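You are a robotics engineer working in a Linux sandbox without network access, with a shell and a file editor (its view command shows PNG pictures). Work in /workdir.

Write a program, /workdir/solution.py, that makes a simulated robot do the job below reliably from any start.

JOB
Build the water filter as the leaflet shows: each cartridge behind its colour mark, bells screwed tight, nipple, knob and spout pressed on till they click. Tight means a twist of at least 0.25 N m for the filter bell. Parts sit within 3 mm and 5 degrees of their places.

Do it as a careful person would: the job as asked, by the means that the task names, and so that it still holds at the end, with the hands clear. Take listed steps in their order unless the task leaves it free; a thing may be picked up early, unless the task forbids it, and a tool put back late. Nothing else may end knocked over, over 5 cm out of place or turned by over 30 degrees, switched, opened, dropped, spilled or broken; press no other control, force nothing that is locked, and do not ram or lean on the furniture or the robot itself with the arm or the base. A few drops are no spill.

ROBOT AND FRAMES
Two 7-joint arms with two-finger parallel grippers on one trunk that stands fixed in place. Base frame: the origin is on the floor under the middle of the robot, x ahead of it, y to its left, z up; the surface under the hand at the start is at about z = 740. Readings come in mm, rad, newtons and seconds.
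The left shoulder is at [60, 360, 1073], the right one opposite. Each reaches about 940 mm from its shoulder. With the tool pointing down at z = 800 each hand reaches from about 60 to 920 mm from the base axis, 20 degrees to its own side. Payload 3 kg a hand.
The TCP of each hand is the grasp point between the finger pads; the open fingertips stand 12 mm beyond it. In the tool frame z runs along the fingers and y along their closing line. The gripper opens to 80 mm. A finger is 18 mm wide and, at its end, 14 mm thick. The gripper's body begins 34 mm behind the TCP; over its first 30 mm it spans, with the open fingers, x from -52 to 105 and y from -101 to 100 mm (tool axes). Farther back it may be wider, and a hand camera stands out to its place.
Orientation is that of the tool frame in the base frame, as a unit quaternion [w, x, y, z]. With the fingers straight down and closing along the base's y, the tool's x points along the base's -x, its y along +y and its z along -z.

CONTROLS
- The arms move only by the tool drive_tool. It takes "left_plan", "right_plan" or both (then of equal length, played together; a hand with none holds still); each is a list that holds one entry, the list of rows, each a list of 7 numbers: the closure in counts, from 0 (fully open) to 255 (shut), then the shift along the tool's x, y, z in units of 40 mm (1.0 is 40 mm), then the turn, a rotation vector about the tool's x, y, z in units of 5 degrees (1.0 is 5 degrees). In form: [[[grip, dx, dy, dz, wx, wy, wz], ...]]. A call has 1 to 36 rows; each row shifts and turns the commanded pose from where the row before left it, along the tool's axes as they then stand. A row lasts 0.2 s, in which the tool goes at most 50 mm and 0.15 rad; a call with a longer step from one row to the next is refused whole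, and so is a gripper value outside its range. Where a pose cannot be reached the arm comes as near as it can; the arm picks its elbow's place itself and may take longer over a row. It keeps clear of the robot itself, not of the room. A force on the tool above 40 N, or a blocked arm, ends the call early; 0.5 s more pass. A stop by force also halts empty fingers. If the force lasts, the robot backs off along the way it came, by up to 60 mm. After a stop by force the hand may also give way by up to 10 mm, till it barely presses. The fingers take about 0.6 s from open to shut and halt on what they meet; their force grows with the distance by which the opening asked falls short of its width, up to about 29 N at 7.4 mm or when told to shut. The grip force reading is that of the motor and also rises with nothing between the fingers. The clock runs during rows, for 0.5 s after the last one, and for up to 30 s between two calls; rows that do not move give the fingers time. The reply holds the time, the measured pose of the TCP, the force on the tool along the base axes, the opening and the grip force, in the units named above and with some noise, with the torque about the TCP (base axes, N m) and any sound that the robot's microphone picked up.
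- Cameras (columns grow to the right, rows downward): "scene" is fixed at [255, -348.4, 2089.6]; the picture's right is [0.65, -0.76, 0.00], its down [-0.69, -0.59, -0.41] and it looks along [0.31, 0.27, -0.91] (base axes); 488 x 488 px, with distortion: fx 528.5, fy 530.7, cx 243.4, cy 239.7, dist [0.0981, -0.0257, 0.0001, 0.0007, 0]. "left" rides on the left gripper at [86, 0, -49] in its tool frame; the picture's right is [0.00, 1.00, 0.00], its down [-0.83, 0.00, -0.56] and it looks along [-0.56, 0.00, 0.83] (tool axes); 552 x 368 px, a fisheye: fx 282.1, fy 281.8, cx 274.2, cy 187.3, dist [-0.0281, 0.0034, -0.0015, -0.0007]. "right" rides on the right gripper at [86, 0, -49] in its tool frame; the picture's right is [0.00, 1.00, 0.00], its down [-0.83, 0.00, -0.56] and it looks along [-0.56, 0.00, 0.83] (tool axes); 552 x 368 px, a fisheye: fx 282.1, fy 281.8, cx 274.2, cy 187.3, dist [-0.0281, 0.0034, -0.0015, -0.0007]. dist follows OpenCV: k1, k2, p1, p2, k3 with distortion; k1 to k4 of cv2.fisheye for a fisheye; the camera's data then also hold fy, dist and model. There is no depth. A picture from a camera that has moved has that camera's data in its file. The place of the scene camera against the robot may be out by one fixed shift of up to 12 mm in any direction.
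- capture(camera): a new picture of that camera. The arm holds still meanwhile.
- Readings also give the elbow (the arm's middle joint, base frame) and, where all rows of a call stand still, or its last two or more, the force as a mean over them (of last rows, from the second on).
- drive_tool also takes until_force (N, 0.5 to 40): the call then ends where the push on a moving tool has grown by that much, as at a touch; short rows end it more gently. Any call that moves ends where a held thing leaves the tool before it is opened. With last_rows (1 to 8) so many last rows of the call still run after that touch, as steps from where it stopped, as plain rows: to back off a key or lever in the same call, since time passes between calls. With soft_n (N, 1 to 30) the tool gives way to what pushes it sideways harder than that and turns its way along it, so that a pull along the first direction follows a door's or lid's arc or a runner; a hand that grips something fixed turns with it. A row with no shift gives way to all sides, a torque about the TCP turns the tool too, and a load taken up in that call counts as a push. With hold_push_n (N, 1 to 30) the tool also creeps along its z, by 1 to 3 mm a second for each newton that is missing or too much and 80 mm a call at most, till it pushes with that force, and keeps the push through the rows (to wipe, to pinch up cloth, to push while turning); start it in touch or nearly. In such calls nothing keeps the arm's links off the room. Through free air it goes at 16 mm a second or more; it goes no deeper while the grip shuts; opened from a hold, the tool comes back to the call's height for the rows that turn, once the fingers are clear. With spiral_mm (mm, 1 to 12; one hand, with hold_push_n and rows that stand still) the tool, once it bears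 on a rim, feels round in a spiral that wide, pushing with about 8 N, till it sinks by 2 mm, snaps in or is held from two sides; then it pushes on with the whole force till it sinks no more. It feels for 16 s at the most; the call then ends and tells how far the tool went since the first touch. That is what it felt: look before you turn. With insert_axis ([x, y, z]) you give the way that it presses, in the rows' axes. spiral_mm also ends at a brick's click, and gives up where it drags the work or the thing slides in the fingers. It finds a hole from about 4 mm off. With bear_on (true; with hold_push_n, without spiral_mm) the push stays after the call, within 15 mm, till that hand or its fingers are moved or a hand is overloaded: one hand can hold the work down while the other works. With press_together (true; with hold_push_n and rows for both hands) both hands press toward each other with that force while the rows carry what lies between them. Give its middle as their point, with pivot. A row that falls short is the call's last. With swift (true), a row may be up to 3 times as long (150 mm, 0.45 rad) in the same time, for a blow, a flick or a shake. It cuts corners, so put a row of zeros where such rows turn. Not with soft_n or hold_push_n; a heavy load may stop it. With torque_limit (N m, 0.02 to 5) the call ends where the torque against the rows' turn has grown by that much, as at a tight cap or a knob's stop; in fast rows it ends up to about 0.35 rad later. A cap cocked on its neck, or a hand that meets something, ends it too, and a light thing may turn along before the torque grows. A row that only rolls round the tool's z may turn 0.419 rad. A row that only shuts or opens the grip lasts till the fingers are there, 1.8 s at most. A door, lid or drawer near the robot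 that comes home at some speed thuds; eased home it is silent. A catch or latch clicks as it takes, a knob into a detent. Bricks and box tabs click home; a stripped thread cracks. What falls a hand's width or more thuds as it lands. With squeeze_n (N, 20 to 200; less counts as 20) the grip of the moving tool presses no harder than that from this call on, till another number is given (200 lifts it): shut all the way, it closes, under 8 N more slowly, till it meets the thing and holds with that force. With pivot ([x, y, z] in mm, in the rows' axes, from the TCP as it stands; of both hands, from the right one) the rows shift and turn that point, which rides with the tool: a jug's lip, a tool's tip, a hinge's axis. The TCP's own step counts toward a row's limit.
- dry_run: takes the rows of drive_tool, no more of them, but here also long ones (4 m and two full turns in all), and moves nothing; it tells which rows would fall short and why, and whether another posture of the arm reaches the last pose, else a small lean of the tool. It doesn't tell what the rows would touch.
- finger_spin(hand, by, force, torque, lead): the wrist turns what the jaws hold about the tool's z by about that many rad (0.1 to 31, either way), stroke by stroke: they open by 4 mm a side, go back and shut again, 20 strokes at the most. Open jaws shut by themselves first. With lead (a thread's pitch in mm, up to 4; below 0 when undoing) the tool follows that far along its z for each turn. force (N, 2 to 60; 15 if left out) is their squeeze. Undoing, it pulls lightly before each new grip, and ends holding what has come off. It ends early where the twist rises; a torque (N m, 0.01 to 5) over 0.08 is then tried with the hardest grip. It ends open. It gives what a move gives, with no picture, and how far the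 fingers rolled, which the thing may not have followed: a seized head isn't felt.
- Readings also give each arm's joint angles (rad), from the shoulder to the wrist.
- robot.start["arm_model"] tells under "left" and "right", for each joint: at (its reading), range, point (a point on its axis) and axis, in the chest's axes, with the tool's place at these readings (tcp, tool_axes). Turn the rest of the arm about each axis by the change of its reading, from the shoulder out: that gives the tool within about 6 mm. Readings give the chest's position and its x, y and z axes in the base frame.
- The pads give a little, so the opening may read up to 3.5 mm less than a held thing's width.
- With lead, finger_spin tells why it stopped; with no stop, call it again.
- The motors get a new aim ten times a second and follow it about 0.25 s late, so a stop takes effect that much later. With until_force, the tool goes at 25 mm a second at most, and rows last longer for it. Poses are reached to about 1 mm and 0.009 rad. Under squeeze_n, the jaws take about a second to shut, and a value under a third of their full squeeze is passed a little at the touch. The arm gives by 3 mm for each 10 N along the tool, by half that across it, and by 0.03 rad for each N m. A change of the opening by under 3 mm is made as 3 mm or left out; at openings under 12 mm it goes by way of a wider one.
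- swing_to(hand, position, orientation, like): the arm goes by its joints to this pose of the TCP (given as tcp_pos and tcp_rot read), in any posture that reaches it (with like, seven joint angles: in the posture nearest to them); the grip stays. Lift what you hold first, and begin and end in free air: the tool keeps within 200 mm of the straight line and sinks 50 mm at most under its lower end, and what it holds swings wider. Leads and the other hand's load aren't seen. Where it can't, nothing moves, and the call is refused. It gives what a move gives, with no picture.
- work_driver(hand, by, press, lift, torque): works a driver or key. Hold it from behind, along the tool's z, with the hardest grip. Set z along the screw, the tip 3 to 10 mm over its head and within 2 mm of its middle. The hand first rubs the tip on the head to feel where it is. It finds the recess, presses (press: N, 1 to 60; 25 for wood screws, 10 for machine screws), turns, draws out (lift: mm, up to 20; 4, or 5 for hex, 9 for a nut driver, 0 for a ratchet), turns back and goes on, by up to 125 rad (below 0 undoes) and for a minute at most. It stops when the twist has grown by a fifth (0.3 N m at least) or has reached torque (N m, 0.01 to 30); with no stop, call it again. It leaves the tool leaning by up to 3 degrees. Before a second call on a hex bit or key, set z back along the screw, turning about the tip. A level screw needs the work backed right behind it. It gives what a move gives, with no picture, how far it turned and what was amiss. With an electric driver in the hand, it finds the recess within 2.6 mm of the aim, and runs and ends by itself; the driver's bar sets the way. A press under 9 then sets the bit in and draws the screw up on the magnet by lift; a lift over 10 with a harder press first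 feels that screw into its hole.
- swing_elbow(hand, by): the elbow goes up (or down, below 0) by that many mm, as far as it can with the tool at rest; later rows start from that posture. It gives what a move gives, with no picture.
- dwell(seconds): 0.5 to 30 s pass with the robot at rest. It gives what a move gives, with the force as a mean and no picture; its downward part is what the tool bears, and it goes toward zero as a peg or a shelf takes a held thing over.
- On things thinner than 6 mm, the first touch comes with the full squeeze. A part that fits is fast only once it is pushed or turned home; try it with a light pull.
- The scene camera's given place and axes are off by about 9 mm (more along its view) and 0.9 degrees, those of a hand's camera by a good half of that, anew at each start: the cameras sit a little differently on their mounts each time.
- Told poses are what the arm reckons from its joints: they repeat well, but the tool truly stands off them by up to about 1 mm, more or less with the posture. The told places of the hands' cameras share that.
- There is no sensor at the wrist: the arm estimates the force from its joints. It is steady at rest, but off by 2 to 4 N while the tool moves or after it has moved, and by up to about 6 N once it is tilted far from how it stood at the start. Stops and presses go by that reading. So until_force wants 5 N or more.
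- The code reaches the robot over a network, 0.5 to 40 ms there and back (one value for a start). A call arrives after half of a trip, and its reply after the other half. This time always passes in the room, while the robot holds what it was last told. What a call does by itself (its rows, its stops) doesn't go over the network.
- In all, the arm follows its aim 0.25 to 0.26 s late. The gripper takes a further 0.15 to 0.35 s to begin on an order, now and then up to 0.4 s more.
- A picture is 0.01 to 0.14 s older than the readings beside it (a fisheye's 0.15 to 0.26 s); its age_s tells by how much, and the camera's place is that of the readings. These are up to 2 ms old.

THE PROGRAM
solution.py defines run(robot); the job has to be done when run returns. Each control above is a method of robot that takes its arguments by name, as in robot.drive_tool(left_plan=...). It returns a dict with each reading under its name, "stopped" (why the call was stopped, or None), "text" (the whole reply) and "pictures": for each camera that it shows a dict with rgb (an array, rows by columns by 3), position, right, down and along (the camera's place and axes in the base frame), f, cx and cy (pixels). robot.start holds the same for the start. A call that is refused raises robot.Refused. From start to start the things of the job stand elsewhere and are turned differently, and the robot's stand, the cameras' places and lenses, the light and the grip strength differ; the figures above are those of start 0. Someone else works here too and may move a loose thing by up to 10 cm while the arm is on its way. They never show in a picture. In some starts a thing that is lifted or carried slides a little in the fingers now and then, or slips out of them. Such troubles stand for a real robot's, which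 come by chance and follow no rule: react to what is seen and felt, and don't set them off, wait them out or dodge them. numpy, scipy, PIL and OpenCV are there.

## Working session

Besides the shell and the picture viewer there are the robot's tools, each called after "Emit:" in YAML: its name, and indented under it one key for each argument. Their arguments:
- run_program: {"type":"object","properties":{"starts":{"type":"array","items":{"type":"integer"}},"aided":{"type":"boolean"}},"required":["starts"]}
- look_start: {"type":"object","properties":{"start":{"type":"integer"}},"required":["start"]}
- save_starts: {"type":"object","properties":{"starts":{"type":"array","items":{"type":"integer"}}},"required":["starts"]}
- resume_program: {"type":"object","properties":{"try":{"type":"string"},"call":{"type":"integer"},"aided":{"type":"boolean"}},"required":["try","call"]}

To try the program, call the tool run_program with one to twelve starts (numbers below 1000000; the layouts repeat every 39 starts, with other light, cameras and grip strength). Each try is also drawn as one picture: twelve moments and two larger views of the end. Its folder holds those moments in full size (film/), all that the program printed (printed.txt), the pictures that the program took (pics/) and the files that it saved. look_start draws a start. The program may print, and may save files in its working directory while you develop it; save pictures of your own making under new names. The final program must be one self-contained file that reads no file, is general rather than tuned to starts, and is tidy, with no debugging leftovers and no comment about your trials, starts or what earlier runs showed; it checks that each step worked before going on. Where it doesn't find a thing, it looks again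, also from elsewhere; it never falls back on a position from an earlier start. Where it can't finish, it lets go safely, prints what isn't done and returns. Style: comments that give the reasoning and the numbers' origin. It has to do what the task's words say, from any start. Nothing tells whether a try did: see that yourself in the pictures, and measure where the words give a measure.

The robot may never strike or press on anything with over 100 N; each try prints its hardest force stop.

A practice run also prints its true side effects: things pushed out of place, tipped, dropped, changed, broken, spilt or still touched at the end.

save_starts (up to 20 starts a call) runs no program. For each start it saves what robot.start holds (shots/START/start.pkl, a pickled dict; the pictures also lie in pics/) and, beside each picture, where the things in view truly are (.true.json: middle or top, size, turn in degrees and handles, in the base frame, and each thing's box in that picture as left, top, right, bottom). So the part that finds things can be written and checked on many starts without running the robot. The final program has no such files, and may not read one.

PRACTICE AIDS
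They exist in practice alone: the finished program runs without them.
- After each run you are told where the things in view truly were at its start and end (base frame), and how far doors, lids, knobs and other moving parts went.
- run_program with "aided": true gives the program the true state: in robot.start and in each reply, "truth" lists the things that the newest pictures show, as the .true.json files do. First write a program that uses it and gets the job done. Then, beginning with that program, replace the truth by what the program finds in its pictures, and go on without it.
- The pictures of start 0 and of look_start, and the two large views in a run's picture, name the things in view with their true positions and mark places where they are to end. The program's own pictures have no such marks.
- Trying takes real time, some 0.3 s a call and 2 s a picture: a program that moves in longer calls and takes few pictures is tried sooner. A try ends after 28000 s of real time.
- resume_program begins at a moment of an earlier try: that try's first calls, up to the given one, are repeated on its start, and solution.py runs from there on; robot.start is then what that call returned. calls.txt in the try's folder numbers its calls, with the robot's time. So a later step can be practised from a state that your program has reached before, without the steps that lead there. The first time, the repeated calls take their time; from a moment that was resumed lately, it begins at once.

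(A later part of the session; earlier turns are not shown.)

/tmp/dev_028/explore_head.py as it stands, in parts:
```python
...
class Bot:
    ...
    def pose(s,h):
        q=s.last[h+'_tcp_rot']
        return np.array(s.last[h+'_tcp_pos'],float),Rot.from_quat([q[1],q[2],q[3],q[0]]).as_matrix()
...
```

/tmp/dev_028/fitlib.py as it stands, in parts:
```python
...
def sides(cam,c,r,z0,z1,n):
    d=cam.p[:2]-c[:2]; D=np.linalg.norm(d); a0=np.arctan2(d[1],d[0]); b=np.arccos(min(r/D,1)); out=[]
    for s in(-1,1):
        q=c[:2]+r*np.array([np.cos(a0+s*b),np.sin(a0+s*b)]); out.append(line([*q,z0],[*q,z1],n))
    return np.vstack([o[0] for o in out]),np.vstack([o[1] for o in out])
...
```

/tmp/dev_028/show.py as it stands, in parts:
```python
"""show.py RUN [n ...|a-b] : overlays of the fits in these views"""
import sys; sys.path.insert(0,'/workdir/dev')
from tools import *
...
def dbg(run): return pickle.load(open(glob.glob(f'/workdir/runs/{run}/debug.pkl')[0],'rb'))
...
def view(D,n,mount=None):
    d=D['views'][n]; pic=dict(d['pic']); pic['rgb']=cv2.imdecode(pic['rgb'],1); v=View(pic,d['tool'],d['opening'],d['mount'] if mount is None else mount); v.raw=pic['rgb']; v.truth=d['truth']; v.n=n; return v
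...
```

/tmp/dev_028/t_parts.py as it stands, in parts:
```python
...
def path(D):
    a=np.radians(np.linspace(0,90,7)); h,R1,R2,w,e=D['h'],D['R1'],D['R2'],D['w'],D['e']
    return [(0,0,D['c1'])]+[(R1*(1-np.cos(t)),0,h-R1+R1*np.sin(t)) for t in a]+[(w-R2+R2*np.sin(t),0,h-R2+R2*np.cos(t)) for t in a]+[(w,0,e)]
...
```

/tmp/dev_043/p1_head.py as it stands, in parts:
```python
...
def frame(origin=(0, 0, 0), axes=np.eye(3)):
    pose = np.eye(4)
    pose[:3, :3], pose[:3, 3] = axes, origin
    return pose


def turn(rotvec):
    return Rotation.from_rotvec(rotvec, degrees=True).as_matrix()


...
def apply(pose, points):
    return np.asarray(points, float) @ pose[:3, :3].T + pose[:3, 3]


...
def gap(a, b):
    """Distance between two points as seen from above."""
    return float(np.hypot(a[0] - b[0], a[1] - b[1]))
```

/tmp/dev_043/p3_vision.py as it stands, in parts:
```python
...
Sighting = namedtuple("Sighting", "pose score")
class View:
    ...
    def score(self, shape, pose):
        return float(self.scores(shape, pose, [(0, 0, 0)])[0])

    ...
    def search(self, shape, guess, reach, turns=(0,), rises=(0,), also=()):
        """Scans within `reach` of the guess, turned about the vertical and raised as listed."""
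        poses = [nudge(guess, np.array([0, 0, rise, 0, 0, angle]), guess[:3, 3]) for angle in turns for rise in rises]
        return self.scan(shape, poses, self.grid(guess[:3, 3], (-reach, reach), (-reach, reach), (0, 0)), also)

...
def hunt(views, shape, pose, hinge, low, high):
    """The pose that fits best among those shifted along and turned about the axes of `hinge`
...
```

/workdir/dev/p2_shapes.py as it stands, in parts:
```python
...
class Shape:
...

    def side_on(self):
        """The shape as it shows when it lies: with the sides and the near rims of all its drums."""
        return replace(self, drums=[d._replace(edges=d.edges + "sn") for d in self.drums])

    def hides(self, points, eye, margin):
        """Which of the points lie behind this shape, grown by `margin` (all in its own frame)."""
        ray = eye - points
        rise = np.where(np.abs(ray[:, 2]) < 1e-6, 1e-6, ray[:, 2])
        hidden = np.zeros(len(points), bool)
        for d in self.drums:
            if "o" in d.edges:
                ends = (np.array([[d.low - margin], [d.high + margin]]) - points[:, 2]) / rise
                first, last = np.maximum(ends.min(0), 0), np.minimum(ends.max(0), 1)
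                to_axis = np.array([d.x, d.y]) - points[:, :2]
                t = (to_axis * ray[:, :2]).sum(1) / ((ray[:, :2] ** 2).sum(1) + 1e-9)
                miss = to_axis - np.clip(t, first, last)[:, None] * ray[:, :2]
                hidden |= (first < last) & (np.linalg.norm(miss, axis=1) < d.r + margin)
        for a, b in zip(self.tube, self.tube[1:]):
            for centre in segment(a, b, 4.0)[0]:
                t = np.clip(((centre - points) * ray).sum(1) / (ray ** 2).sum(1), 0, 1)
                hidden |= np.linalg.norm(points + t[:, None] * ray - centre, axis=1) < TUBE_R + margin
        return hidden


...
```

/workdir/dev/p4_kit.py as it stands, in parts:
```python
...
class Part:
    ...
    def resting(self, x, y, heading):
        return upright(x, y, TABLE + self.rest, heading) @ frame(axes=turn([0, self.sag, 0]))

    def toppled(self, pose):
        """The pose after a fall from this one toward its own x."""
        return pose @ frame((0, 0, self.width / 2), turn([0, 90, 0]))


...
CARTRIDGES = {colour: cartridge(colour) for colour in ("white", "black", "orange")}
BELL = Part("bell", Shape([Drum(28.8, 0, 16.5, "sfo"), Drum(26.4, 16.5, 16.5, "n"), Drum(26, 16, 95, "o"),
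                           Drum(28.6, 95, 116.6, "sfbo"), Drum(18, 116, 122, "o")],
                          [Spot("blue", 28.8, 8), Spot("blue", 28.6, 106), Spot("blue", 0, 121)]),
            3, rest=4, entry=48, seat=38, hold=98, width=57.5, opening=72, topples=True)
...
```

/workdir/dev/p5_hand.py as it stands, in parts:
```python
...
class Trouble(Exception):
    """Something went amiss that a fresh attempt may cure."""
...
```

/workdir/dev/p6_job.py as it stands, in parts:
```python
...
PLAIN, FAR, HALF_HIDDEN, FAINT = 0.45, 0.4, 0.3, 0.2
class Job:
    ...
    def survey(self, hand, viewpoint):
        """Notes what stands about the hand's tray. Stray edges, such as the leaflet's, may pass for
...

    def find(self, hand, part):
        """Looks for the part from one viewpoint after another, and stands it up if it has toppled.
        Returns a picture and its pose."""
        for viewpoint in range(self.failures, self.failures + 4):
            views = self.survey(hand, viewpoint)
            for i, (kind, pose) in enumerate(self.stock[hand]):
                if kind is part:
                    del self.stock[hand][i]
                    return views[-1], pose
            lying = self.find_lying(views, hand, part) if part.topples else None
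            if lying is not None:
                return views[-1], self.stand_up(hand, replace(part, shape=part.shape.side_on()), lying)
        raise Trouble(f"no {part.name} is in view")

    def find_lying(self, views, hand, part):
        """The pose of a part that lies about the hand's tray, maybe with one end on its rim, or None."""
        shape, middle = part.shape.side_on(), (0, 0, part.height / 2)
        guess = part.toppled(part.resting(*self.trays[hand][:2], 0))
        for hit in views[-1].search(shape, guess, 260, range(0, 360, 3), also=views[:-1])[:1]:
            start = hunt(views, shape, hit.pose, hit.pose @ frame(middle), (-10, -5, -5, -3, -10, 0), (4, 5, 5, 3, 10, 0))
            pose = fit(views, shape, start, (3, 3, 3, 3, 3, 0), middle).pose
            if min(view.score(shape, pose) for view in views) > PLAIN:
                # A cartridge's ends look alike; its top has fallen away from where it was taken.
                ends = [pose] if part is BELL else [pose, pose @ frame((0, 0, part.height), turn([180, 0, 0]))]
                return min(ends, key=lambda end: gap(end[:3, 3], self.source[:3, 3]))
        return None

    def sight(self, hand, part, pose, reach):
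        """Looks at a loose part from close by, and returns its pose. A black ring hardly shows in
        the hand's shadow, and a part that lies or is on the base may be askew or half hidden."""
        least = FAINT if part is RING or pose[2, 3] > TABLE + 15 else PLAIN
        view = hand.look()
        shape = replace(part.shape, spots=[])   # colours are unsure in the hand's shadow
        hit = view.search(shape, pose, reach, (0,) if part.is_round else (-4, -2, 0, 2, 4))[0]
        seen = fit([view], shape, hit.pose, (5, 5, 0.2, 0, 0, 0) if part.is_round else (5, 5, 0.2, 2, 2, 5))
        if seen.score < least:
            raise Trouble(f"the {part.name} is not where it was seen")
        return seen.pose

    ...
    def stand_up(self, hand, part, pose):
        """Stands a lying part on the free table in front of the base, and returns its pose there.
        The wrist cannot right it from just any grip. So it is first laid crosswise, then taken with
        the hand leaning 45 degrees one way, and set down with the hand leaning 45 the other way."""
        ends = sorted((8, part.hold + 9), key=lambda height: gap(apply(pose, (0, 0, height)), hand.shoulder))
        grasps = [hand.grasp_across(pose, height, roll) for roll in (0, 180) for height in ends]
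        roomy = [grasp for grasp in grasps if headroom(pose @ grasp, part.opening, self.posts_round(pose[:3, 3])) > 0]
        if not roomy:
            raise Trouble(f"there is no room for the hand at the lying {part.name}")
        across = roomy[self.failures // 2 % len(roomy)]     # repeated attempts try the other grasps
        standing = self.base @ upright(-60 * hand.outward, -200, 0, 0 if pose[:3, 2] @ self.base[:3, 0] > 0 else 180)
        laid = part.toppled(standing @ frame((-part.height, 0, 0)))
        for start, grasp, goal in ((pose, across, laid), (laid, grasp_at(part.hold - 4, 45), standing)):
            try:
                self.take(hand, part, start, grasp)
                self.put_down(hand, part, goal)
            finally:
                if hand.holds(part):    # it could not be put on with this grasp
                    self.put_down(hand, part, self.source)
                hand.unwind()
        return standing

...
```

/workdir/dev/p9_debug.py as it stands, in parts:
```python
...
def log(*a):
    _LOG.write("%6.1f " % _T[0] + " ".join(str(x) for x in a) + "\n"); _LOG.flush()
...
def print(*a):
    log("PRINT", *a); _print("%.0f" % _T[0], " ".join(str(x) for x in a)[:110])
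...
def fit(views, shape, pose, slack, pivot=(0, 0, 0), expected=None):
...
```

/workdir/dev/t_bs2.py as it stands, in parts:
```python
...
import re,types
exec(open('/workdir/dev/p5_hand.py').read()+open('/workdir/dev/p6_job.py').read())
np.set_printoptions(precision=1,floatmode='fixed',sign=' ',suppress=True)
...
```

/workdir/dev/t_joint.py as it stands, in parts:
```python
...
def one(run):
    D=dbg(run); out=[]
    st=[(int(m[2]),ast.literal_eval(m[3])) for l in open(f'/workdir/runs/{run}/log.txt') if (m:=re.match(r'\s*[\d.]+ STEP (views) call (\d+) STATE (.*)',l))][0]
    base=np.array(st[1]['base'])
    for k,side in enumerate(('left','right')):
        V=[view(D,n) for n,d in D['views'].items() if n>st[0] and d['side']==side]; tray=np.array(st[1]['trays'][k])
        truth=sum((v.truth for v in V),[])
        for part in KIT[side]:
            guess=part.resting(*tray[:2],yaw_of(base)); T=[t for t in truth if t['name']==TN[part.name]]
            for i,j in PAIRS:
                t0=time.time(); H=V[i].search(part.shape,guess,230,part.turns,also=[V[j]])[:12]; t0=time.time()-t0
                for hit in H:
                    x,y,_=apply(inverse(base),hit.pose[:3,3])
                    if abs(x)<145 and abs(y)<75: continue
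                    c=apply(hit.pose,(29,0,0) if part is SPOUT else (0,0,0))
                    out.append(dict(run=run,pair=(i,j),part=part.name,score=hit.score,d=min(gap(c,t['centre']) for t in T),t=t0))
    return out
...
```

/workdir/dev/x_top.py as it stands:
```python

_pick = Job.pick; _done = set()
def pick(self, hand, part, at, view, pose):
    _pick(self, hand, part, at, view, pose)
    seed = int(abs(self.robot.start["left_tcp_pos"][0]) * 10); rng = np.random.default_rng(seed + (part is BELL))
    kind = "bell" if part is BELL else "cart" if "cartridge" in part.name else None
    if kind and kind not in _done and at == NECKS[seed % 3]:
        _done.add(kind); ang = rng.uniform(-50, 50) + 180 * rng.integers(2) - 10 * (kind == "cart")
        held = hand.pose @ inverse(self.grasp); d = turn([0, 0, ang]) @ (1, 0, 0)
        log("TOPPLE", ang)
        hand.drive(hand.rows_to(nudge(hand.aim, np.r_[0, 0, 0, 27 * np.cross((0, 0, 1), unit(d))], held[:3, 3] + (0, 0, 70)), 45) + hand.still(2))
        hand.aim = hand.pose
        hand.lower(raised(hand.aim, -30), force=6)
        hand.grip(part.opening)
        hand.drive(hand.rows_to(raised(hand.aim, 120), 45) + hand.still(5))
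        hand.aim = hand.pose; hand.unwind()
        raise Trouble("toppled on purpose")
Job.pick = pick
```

```bash
cd /workdir && cat > dev/t_lie2.py <<'EOF'
import sys; sys.path.insert(0,'/workdir/dev')
from show import *
from multiprocessing import Pool
def one(a):
    run,step,part,k=a; D=dbg(run); L=open(f'/workdir/runs/{run}/log.txt').read().split('\n')
    l=[l for l in L if 'STEP '+step in l][0]; c=int(l.split('call ')[1].split()[0]); S=eval(l.split('STATE ')[1]); tray=np.array(S['trays'][k])
    t0=float(([x for x in L[L.index(l):] if 'toppled on' in x]+[l])[0].split()[0])
    ns=[n for n,d in D['views'].items() if d['t']>t0 and abs(d['tool'][2,3]-1060)<3][:2]; views=[view(D,n) for n in ns]
    part={**CARTRIDGES,'bell':BELL}[part]; t=time.time(); out=[]
    shape,middle=part.shape.side_on(),(0,0,part.height/2); guess=part.toppled(part.resting(*tray[:2],0))
    ends=replace(shape,drums=[d._replace(edges=d.edges.replace('s','')) for d in shape.drums])
    for hit in views[-1].search(ends,guess,260,range(0,360,8),also=views[:-1])[:3]:
        start=hunt(views,shape,hit.pose,hit.pose@frame(middle),(-10,-5,-5,-6,-10,0),(4,5,5,6,10,0)); pose=fit(views,shape,start,(3,3,3,3,3,0),middle).pose
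        T=[np.linalg.norm(apply(pose,middle)-x['centre']) for x in views[-1].truth if x['tilt']>60]
        out.append((round(hit.score,2),round(min(v.score(shape,pose) for v in views),2),round(min(v.score(ends,pose) for v in views),2),int(min(T+[999]))))
    return run,part.name[:5],out,round(time.time()-t)
A=[('046_start1088','cartridge 1','white',0),('046_start1089','cartridge 2','black',0),('046_start1091','cartridge 2','black',0),('046_start1091','cartridge 2','white',0),('046_start1092','cartridge 3','orange',0),('046_start1093','cartridge 3','orange',0)]
A+=[(f'046_start{s}','setting on bell 1','bell',1) for s in (1088,1089,1091,1093)]
A+=[(f'043_start{s}',st,p,k) for s in range(1088,1100,2) for st,p,k in (('nipple','white',0),('nipple','black',0))]
with Pool(2) as P:
    for r in P.imap(one,A): print(*r)
EOF
OMP_NUM_THREADS=1 timeout 570 python3 dev/t_lie2.py
```

```text
046_start1088 white [(0.57, 0.77, 0.55, 2), (0.56, 0.12, 0.46, 227), (0.54, 0.2, 0.46, 230)] 11
046_start1089 black [(0.53, 0.6, 0.42, 1), (0.49, 0.33, 0.36, 17), (0.4, 0.53, 0.07, 2)] 4
046_start1091 black [(0.74, 0.78, 0.68, 3), (0.65, 0.77, 0.57, 4), (0.54, 0.09, 0.44, 204)] 5
046_start1091 white [(0.68, 0.82, 0.65, 4), (0.63, 0.77, 0.63, 5), (0.59, 0.16, 0.55, 68)] 11
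046_start1092 orang [(0.59, 0.69, 0.54, 3), (0.58, 0.72, 0.53, 4), (0.41, 0.27, 0.35, 11)] 4
046_start1093 orang [(0.66, 0.75, 0.73, 1), (0.55, 0.28, 0.47, 16), (0.51, 0.75, 0.63, 2)] 4
046_start1088 bell [(0.39, 0.58, 0.6, 4), (0.34, 0.4, 0.38, 6), (0.3, 0.19, 0.21, 228)] 6
046_start1089 bell [(0.53, 0.48, 0.52, 2), (0.44, 0.45, 0.46, 7), (0.31, 0.15, 0.21, 110)] 6
046_start1091 bell [(0.46, 0.45, 0.44, 2), (0.34, 0.41, 0.33, 8), (0.32, 0.29, 0.32, 98)] 6
046_start1093 bell [(0.43, 0.61, 0.66, 2), (0.36, 0.37, 0.35, 29), (0.33, 0.51, 0.53, 3)] 5
043_start1088 white [(0.82, 0.06, 0.11, 999), (0.61, 0.33, 0.55, 999), (0.61, 0.58, 0.39, 999)] 11
043_start1088 black [(0.46, -0.06, 0.34, 999), (0.39, 0.06, 0.33, 999), (0.37, 0.09, 0.32, 999)] 5
043_start1090 white [(0.65, 0.29, 0.39, 999), (0.56, 0.5, 0.3, 999), (0.49, 0.25, 0.48, 999)] 13
043_start1090 black [(0.31, 0.07, 0.37, 999), (0.24, -0.14, 0.27, 999), (0.23, 0.04, -0.0, 999)] 4
043_start1092 white [(0.6, 0.15, 0.36, 999), (0.57, 0.24, 0.54, 999), (0.55, 0.02, 0.41, 999)] 18
043_start1092 black [(0.39, -0.02, 0.42, 999), (0.39, -0.03, 0.47, 999), (0.32, -0.08, 0.28, 999)] 6
043_start1094 white [(0.78, 0.3, 0.54, 999), (0.63, 0.27, 0.59, 999), (0.58, 0.47, 0.22, 999)] 11
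043_start1094 black [(0.42, 0.19, 0.42, 999), (0.4, 0.15, 0.28, 999), (0.38, 0.29, 0.35, 999)] 5
043_start1096 white [(0.66, 0.4, 0.51, 999), (0.56, 0.22, 0.54, 999), (0.5, 0.18, 0.47, 999)] 17
043_start1096 black [(0.4, 0.03, 0.37, 999), (0.39, -0.06, 0.32, 999), (0.36, -0.09, 0.18, 999)] 6
043_start1098 white [(0.66, 0.18, 0.61, 999), (0.66, 0.38, 0.71, 999), (0.59, 0.5, 0.26, 999)] 12
043_start1098 black [(0.48, -0.06, 0.45, 999), (0.45, -0.07, 0.35, 999), (0.44, 0.02, 0.37, 999)] 6
```

```bash
cd /workdir && python3 - <<'EOF'
p='dev/p2_shapes.py'; s=open(p).read()
old=s[s.index("    def side_on(self):"):s.index("    def hides(self")]
new='''    def side_on(self, sides=True):
        """The shape as it shows when it lies: the near rims of all its drums, and maybe their sides."""
        return replace(self, drums=[d._replace(edges=d.edges.replace("s", "") + ("sn" if sides else "n"))
                                    for d in self.drums])

'''
s=s.replace(old,new); open(p,'w').write(s)
p='dev/p6_job.py'; s=open(p).read()
old=s[s.index("    def find(self, hand, part):"):s.index("    def sight(self, hand, part, pose, reach):")]
new='''    def find(self, hand, part):
        """Looks for the part from one viewpoint after another; once something has gone amiss, also
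        for one that has toppled, which it stands up. Returns a picture and the part's pose."""
        for viewpoint in range(self.failures, self.failures + 4):
            views = self.survey(hand, viewpoint)
            for i, (kind, pose) in enumerate(self.stock[hand]):
                if kind is part:
                    del self.stock[hand][i]
                    return views[-1], pose
            pose = self.lying(views, hand, part) if part.topples and self.failures else None
            if pose is not None:
                return views[-1], self.stand_up(hand, part, pose)
        raise Trouble(f"no {part.name} is in view")

    def lying(self, views, hand, part):
        """The pose of a part that lies about the hand's tray, maybe with one end on its rim, or None.
        The tray's rims and rails pass for a lying part's sides, so its ends have to show as well."""
        whole, ends, middle = part.shape.side_on(), part.shape.side_on(sides=False), (0, 0, part.height / 2)
        guess = part.toppled(part.resting(*self.trays[hand][:2], 0))
        seen = [Sighting(None, FAR)]
        for hit in views[-1].search(ends, guess, 260, range(0, 360, 8), also=views[:-1])[:3]:
            start = hunt(views, whole, hit.pose, hit.pose @ frame(middle), (-10, -5, -5, -6, -10, 0), (4, 5, 5, 6, 10, 0))
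            pose = fit(views, whole, start, (3, 3, 3, 3, 3, 0), middle).pose
            seen.append(Sighting(pose, min(view.score(shape, pose) for view in views for shape in (whole, ends))))
        return max(seen, key=lambda sighting: sighting.score).pose

'''
s=s.replace(old,new)
s=s.replace('''        ends = sorted((8, part.hold + 9), key''','''        if part is not BELL:    # a cartridge's ends look alike; its top fell away from where it was taken
            flipped = pose @ frame((0, 0, part.height), turn([180, 0, 0]))
            pose = min(pose, flipped, key=lambda either: gap(either[:3, 3], self.source[:3, 3]))
        part = replace(part, shape=part.shape.side_on())
        ends = sorted((8, part.hold + 9), key''')
open(p,'w').write(s)
EOF
python3 dev/build.py debug skip=screwing,nipple,knob,spout extra=x_top.py
```

```text
1323 lines
```

Emit:
run_program:
  starts: [1089,1091,1093,1094,1095,1096]
  aided: true

```text
start 1089: the program ran to its end; ended at 806 s after 412 calls; force stops 0; side effects: none; picture: runs/047_start1089/film.png
truly, at the start (base frame, mm): filter base middle [664.0, -25.0, 769.0], turned -86.0 degrees; seal ring middle [612.0, 390.0, 754.0], turned -102.0 degrees; sediment cartridge middle [778.0, 265.0, 792.0], turned -102.0 degrees; seal ring middle [594.0, 304.0, 754.0], turned -102.0 degrees; carbon cartridge middle [760.0, 179.0, 792.0], turned -102.0 degrees; seal ring middle [576.0, 218.0, 754.0], turned -102.0 degrees; ceramic cartridge middle [796.0, 351.0, 792.0], turned -102.0 degrees; filter bell middle [769.0, -243.0, 804.0], turned -92.0 degrees; filter bell middle [766.0, -331.0, 804.0], turned -92.0 degrees; filter bell middle [763.0, -419.0, 804.0], turned -92.0 degrees; hose nipple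 middle [675.0, 216.0, 770.0], turned -102.0 degrees; swan spout middle [609.0, -378.0, 817.0], turned -2.0 degrees; tap knob middle [593.0, -256.0, 755.0], turned -92.0 degrees; baking tray middle [681.0, -329.0, 749.0], turned -92.0 degrees; aluminium tray middle [690.0, 284.0, 749.0], turned -102.0 degrees
truly, at the end (base frame, mm): filter base middle [665.0, -24.0, 769.0], turned -86.0 degrees; seal ring middle [688.0, -22.0, 776.0], turned -127.0 degrees; sediment cartridge middle [683.0, 64.0, 822.0], turned -120.0 degrees; seal ring middle [683.0, 64.0, 776.0], turned -126.0 degrees; carbon cartridge middle [689.0, -23.0, 822.0], turned -143.0 degrees; seal ring middle [695.0, -109.0, 776.0], turned -126.0 degrees; ceramic cartridge middle [694.0, -109.0, 822.0], turned -153.0 degrees; filter bell middle [689.0, -23.0, 845.0], turned -144.0 degrees; filter bell middle [684.0, 63.0, 845.0], turned -85.0 degrees; filter bell middle [695.0, -108.0, 845.0], turned 160.0 degrees; hose nipple middle [675.0, 216.0, 770.0], turned -102.0 degrees; swan spout middle [609.0, -378.0, 817.0], turned -2.0 degrees; tap knob middle [593.0, -256.0, 755.0], turned -92.0 degrees; baking tray middle [681.0, -329.0, 749.0], turned -92.0 degrees; aluminium tray middle [690.0, 284.0, 749.0], turned -102.0 degrees
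304 cartridge 2: the left hand fell short of its goal
328 cartridge 2: the hand met something on its way to the black cartridge
355 cartridge 2: the black cartridge is not where it was seen
580 setting on bell 2: the right hand fell short of its goal
584 setting on bell 2: the right hand fell short of its goal
685 setting on bell 3: no bell is in view
803 The filter is built.
end 806 s, 412 calls

start 1091: the program ran to its end; ended at 668 s after 365 calls; force stops 0; side effects: none; picture: runs/047_start1091/film.png
truly, at the start (base frame, mm): filter base middle [666.0, -125.0, 769.0], turned -94.0 degrees; seal ring middle [611.0, 297.0, 754.0], turned -97.0 degrees; sediment cartridge middle [787.0, 186.0, 792.0], turned -97.0 degrees; seal ring middle [601.0, 209.0, 754.0], turned -97.0 degrees; carbon cartridge middle [776.0, 99.0, 792.0], turned -97.0 degrees; seal ring middle [590.0, 122.0, 754.0], turned -97.0 degrees; ceramic cartridge middle [798.0, 274.0, 792.0], turned -97.0 degrees; filter bell middle [775.0, -337.0, 804.0], turned -90.0 degrees; filter bell middle [775.0, -425.0, 804.0], turned -90.0 degrees; filter bell middle [775.0, -513.0, 804.0], turned -90.0 degrees; hose nipple middle [689.0, 128.0, 770.0], turned -97.0 degrees; swan spout middle [620.0, -477.0, 817.0], turned 0.0 degrees; tap knob middle [600.0, -355.0, 755.0], turned -90.0 degrees; aluminium tray middle [698.0, 197.0, 749.0], turned -97.0 degrees; baking tray middle [690.0, -425.0, 749.0], turned -90.0 degrees
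truly, at the end (base frame, mm): filter base middle [666.0, -125.0, 769.0], turned -94.0 degrees; seal ring middle [695.0, -41.0, 776.0], turned -123.0 degrees; sediment cartridge middle [696.0, -41.0, 822.0], turned -115.0 degrees; seal ring middle [684.0, -212.0, 776.0], turned -132.0 degrees; carbon cartridge middle [690.0, -127.0, 822.0], turned -85.0 degrees; seal ring middle [689.0, -126.0, 776.0], turned -124.0 degrees; ceramic cartridge middle [684.0, -212.0, 822.0], turned -113.0 degrees; filter bell middle [683.0, -213.0, 845.0], turned -48.0 degrees; filter bell middle [696.0, -41.0, 845.0], turned -33.0 degrees; filter bell middle [690.0, -127.0, 845.0], turned -48.0 degrees; hose nipple middle [689.0, 128.0, 770.0], turned -97.0 degrees; swan spout middle [620.0, -477.0, 817.0], turned 0.0 degrees; tap knob middle [600.0, -355.0, 755.0], turned -90.0 degrees; baking tray middle [690.0, -425.0, 749.0], turned -90.0 degrees; aluminium tray middle [698.0, 197.0, 749.0], turned -97.0 degrees
289 cartridge 2: the left hand fell short of its goal
439 setting on bell 2: toppled on purpose
522 setting on bell 3: no bell is in view
562 setting on bell 3: the bell is not where it was seen
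665 The filter is built.
end 668 s, 365 calls

start 1093: the program ran to its end; ended at 1075 s after 516 calls; force stops 0; side effects: filter bell on the floor; picture: runs/047_start1093/film.png
truly, at the start (base frame, mm): filter base middle [648.0, -26.0, 769.0], turned -96.0 degrees; seal ring middle [593.0, 399.0, 754.0], turned -98.0 degrees; sediment cartridge middle [767.0, 286.0, 792.0], turned -98.0 degrees; seal ring middle [581.0, 312.0, 754.0], turned -98.0 degrees; carbon cartridge middle [755.0, 199.0, 792.0], turned -98.0 degrees; seal ring middle [569.0, 224.0, 754.0], turned -98.0 degrees; ceramic cartridge middle [779.0, 373.0, 792.0], turned -98.0 degrees; filter bell middle [771.0, -263.0, 804.0], turned -95.0 degrees; filter bell middle [763.0, -351.0, 804.0], turned -95.0 degrees; filter bell middle [756.0, -439.0, 804.0], turned -95.0 degrees; hose nipple middle [668.0, 229.0, 770.0], turned -98.0 degrees; swan spout middle [604.0, -389.0, 817.0], turned -5.0 degrees; tap knob middle [595.0, -266.0, 755.0], turned -95.0 degrees; aluminium tray middle [678.0, 298.0, 749.0], turned -98.0 degrees; baking tray middle [678.0, -344.0, 749.0], turned -95.0 degrees
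truly, at the end (base frame, mm): filter base middle [648.0, -26.0, 769.0], turned -96.0 degrees; seal ring middle [664.0, -114.0, 776.0], turned -131.0 degrees; sediment cartridge middle [681.0, 57.0, 822.0], turned -128.0 degrees; seal ring middle [681.0, 57.0, 776.0], turned -133.0 degrees; carbon cartridge middle [673.0, -28.0, 822.0], turned -97.0 degrees; seal ring middle [672.0, -27.0, 776.0], turned -124.0 degrees; ceramic cartridge middle [664.0, -113.0, 822.0], turned -126.0 degrees; filter bell middle [681.0, 58.0, 845.0], turned -79.0 degrees; filter bell middle [672.0, -28.0, 845.0], turned -88.0 degrees; filter bell middle [880.0, -493.0, 29.0], turned 105.0 degrees; hose nipple middle [668.0, 229.0, 770.0], turned -98.0 degrees; swan spout middle [604.0, -389.0, 817.0], turned -5.0 degrees; tap knob middle [595.0, -266.0, 755.0], turned -95.0 degrees; baking tray middle [678.0, -344.0, 749.0], turned -95.0 degrees; aluminium tray middle [678.0, 298.0, 749.0], turned -98.0 degrees
268 cartridge 3: toppled on purpose
302 cartridge 3: the orange cartridge is not where it was seen
383 cartridge 3: the left hand was stopped in row 5 (left hand): the held thing left the tool; the commanded pose 
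435 cartridge 3: the left hand was stopped in row 4 (left hand): the held thing left the tool; the commanded pose 
631 setting on bell 1: the right hand was stopped in row 7 (right hand): the held thing left the tool; the command
761 setting on bell 3: toppled on purpose
814 setting on bell 3: no bell is in view
875 setting on bell 3: no bell is in view
940 setting on bell 3: no bell is in view
999 setting on bell 3: no bell is in view
1062 setting on bell 3: no bell is in view
1062 Not done: setting on bell 3, screwing bell 3 tight, nipple, knob, spout
end 1075 s, 516 calls

start 1094: the program ran to its end; ended at 710 s after 377 calls; force stops 0; side effects: none; picture: runs/047_start1094/film.png
truly, at the start (base frame, mm): filter base middle [671.0, 21.0, 769.0], turned -89.0 degrees; seal ring middle [607.0, 451.0, 754.0], turned -100.0 degrees; sediment cartridge middle [777.0, 333.0, 792.0], turned -100.0 degrees; seal ring middle [592.0, 364.0, 754.0], turned -100.0 degrees; carbon cartridge middle [762.0, 246.0, 792.0], turned -100.0 degrees; seal ring middle [577.0, 277.0, 754.0], turned -100.0 degrees; ceramic cartridge middle [792.0, 419.0, 792.0], turned -100.0 degrees; filter bell middle [752.0, -200.0, 804.0], turned -92.0 degrees; filter bell middle [748.0, -288.0, 804.0], turned -92.0 degrees; filter bell middle [745.0, -375.0, 804.0], turned -92.0 degrees; hose nipple middle [677.0, 279.0, 770.0], turned -100.0 degrees; swan spout middle [591.0, -333.0, 817.0], turned -2.0 degrees; tap knob middle [576.0, -211.0, 755.0], turned -92.0 degrees; baking tray middle [663.0, -284.0, 749.0], turned -92.0 degrees; aluminium tray middle [688.0, 348.0, 749.0], turned -100.0 degrees
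truly, at the end (base frame, mm): filter base middle [672.0, 22.0, 769.0], turned -89.0 degrees; seal ring middle [697.0, -63.0, 776.0], turned -121.0 degrees; sediment cartridge middle [693.0, 109.0, 822.0], turned 178.0 degrees; seal ring middle [695.0, 23.0, 776.0], turned -125.0 degrees; carbon cartridge middle [695.0, 23.0, 822.0], turned -93.0 degrees; seal ring middle [694.0, 109.0, 776.0], turned -95.0 degrees; ceramic cartridge middle [697.0, -63.0, 822.0], turned -148.0 degrees; filter bell middle [694.0, 108.0, 845.0], turned -79.0 degrees; filter bell middle [696.0, 22.0, 845.0], turned -62.0 degrees; filter bell middle [698.0, -64.0, 845.0], turned -179.0 degrees; hose nipple middle [677.0, 279.0, 770.0], turned -100.0 degrees; swan spout middle [591.0, -333.0, 817.0], turned -2.0 degrees; tap knob middle [576.0, -211.0, 755.0], turned -92.0 degrees; aluminium tray middle [688.0, 348.0, 749.0], turned -100.0 degrees; baking tray middle [663.0, -284.0, 749.0], turned -92.0 degrees
321 cartridge 1: toppled on purpose
462 setting on bell 1: toppled on purpose
593 setting on bell 3: no bell is in view
706 The filter is built.
end 710 s, 377 calls

start 1095: the program ran to its end; ended at 354 s after 213 calls; force stops 0; side effects: none; picture: runs/047_start1095/film.png
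truly, at the start (base frame, mm): filter base middle [660.0, -20.0, 769.0], turned -90.0 degrees; seal ring middle [612.0, 390.0, 754.0], turned -102.0 degrees; sediment cartridge middle [778.0, 265.0, 792.0], turned -102.0 degrees; seal ring middle [594.0, 304.0, 754.0], turned -102.0 degrees; carbon cartridge middle [760.0, 179.0, 792.0], turned -102.0 degrees; seal ring middle [576.0, 218.0, 754.0], turned -102.0 degrees; ceramic cartridge middle [796.0, 351.0, 792.0], turned -102.0 degrees; filter bell middle [762.0, -267.0, 804.0], turned -93.0 degrees; filter bell middle [758.0, -355.0, 804.0], turned -93.0 degrees; filter bell middle [753.0, -443.0, 804.0], turned -93.0 degrees; hose nipple middle [675.0, 215.0, 770.0], turned -102.0 degrees; swan spout middle [600.0, -399.0, 817.0], turned -3.0 degrees; tap knob middle [586.0, -277.0, 755.0], turned -93.0 degrees; aluminium tray middle [690.0, 284.0, 749.0], turned -102.0 degrees; baking tray middle [673.0, -351.0, 749.0], turned -93.0 degrees
truly, at the end (base frame, mm): filter base middle [660.0, -20.0, 769.0], turned -90.0 degrees; seal ring middle [684.0, -20.0, 776.0], turned -117.0 degrees; sediment cartridge middle [778.0, 265.0, 792.0], turned -102.0 degrees; seal ring middle [685.0, 66.0, 776.0], turned -125.0 degrees; carbon cartridge middle [731.0, 193.0, 762.0], turned -116.0 degrees; seal ring middle [684.0, -106.0, 776.0], turned -123.0 degrees; ceramic cartridge middle [684.0, -106.0, 822.0], turned -153.0 degrees; filter bell middle [762.0, -267.0, 804.0], turned -93.0 degrees; filter bell middle [758.0, -355.0, 804.0], turned -93.0 degrees; filter bell middle [753.0, -443.0, 804.0], turned -93.0 degrees; hose nipple middle [675.0, 215.0, 770.0], turned -102.0 degrees; swan spout middle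 [600.0, -399.0, 817.0], turned -3.0 degrees; tap knob middle [586.0, -277.0, 755.0], turned -93.0 degrees; baking tray middle [673.0, -351.0, 749.0], turned -93.0 degrees; aluminium tray middle [690.0, 284.0, 749.0], turned -102.0 degrees
297 cartridge 2: toppled on purpose
301 cartridge 2: there is no room for the hand at the lying black cartridge
310 cartridge 2: there is no room for the hand at the lying black cartridge
326 cartridge 2: the black cartridge is not where it was seen
338 cartridge 2: the black cartridge is not where it was seen
350 cartridge 2: the black cartridge is not where it was seen
351 Not done: cartridge 2, cartridge 1, setting on bell 1, screwing bell 1 tight, setting on bell 2, screwing bell
end 354 s, 213 calls

start 1096: the program ran to its end; ended at 732 s after 382 calls; force stops 5, the hardest at 45 N; side effects: none; picture: runs/047_start1096/film.png
truly, at the start (base frame, mm): filter base middle [726.0, -24.0, 769.0], turned -92.0 degrees; seal ring middle [662.0, 391.0, 754.0], turned -102.0 degrees; sediment cartridge middle [828.0, 265.0, 792.0], turned -102.0 degrees; seal ring middle [644.0, 304.0, 754.0], turned -102.0 degrees; carbon cartridge middle [810.0, 179.0, 792.0], turned -102.0 degrees; seal ring middle [626.0, 218.0, 754.0], turned -102.0 degrees; ceramic cartridge middle [846.0, 351.0, 792.0], turned -102.0 degrees; filter bell middle [819.0, -260.0, 804.0], turned -91.0 degrees; filter bell middle [816.0, -348.0, 804.0], turned -91.0 degrees; filter bell middle [814.0, -436.0, 804.0], turned -91.0 degrees; hose nipple middle [725.0, 216.0, 770.0], turned -102.0 degrees; swan spout middle [660.0, -396.0, 817.0], turned -1.0 degrees; tap knob middle [643.0, -273.0, 755.0], turned -91.0 degrees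; baking tray middle [731.0, -346.0, 749.0], turned -91.0 degrees; aluminium tray middle [740.0, 284.0, 749.0], turned -102.0 degrees
truly, at the end (base frame, mm): filter base middle [727.0, -23.0, 769.0], turned -91.0 degrees; seal ring middle [748.0, -110.0, 776.0], turned -126.0 degrees; sediment cartridge middle [752.0, 62.0, 822.0], turned -164.0 degrees; seal ring middle [752.0, 61.0, 776.0], turned -129.0 degrees; carbon cartridge middle [750.0, -24.0, 822.0], turned -92.0 degrees; seal ring middle [750.0, -24.0, 776.0], turned -116.0 degrees; ceramic cartridge middle [749.0, -110.0, 822.0], turned -157.0 degrees; filter bell middle [753.0, 62.0, 845.0], turned -69.0 degrees; filter bell middle [523.0, -85.0, 800.0], turned 179.0 degrees; filter bell middle [751.0, -24.0, 845.0], turned -50.0 degrees; hose nipple middle [725.0, 216.0, 770.0], turned -102.0 degrees; swan spout middle [660.0, -396.0, 817.0], turned -1.0 degrees; tap knob middle [643.0, -273.0, 755.0], turned -91.0 degrees; baking tray middle [731.0, -346.0, 749.0], turned -91.0 degrees; aluminium tray middle [740.0, 284.0, 749.0], turned -102.0 degrees
318 cartridge 1: toppled on purpose
459 setting on bell 1: toppled on purpose
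592 setting on bell 3: no bell is in view
701 setting on bell 3: the right hand was stopped in row 6 (right hand): the force on the tool passed its limit at
705 setting on bell 3: the right hand was stopped in row 6 (right hand): the force on the tool passed its limit at
710 setting on bell 3: the right hand was stopped in row 7 (right hand): the force on the tool passed its limit at
715 setting on bell 3: the right hand was stopped in row 7 (right hand): the force on the tool passed its limit at
720 setting on bell 3: the right hand was stopped in row 7 (right hand): the force on the tool passed its limit at
720 Not done: setting on bell 3, screwing bell 3 tight, nipple, knob, spout
end 732 s, 382 calls
```

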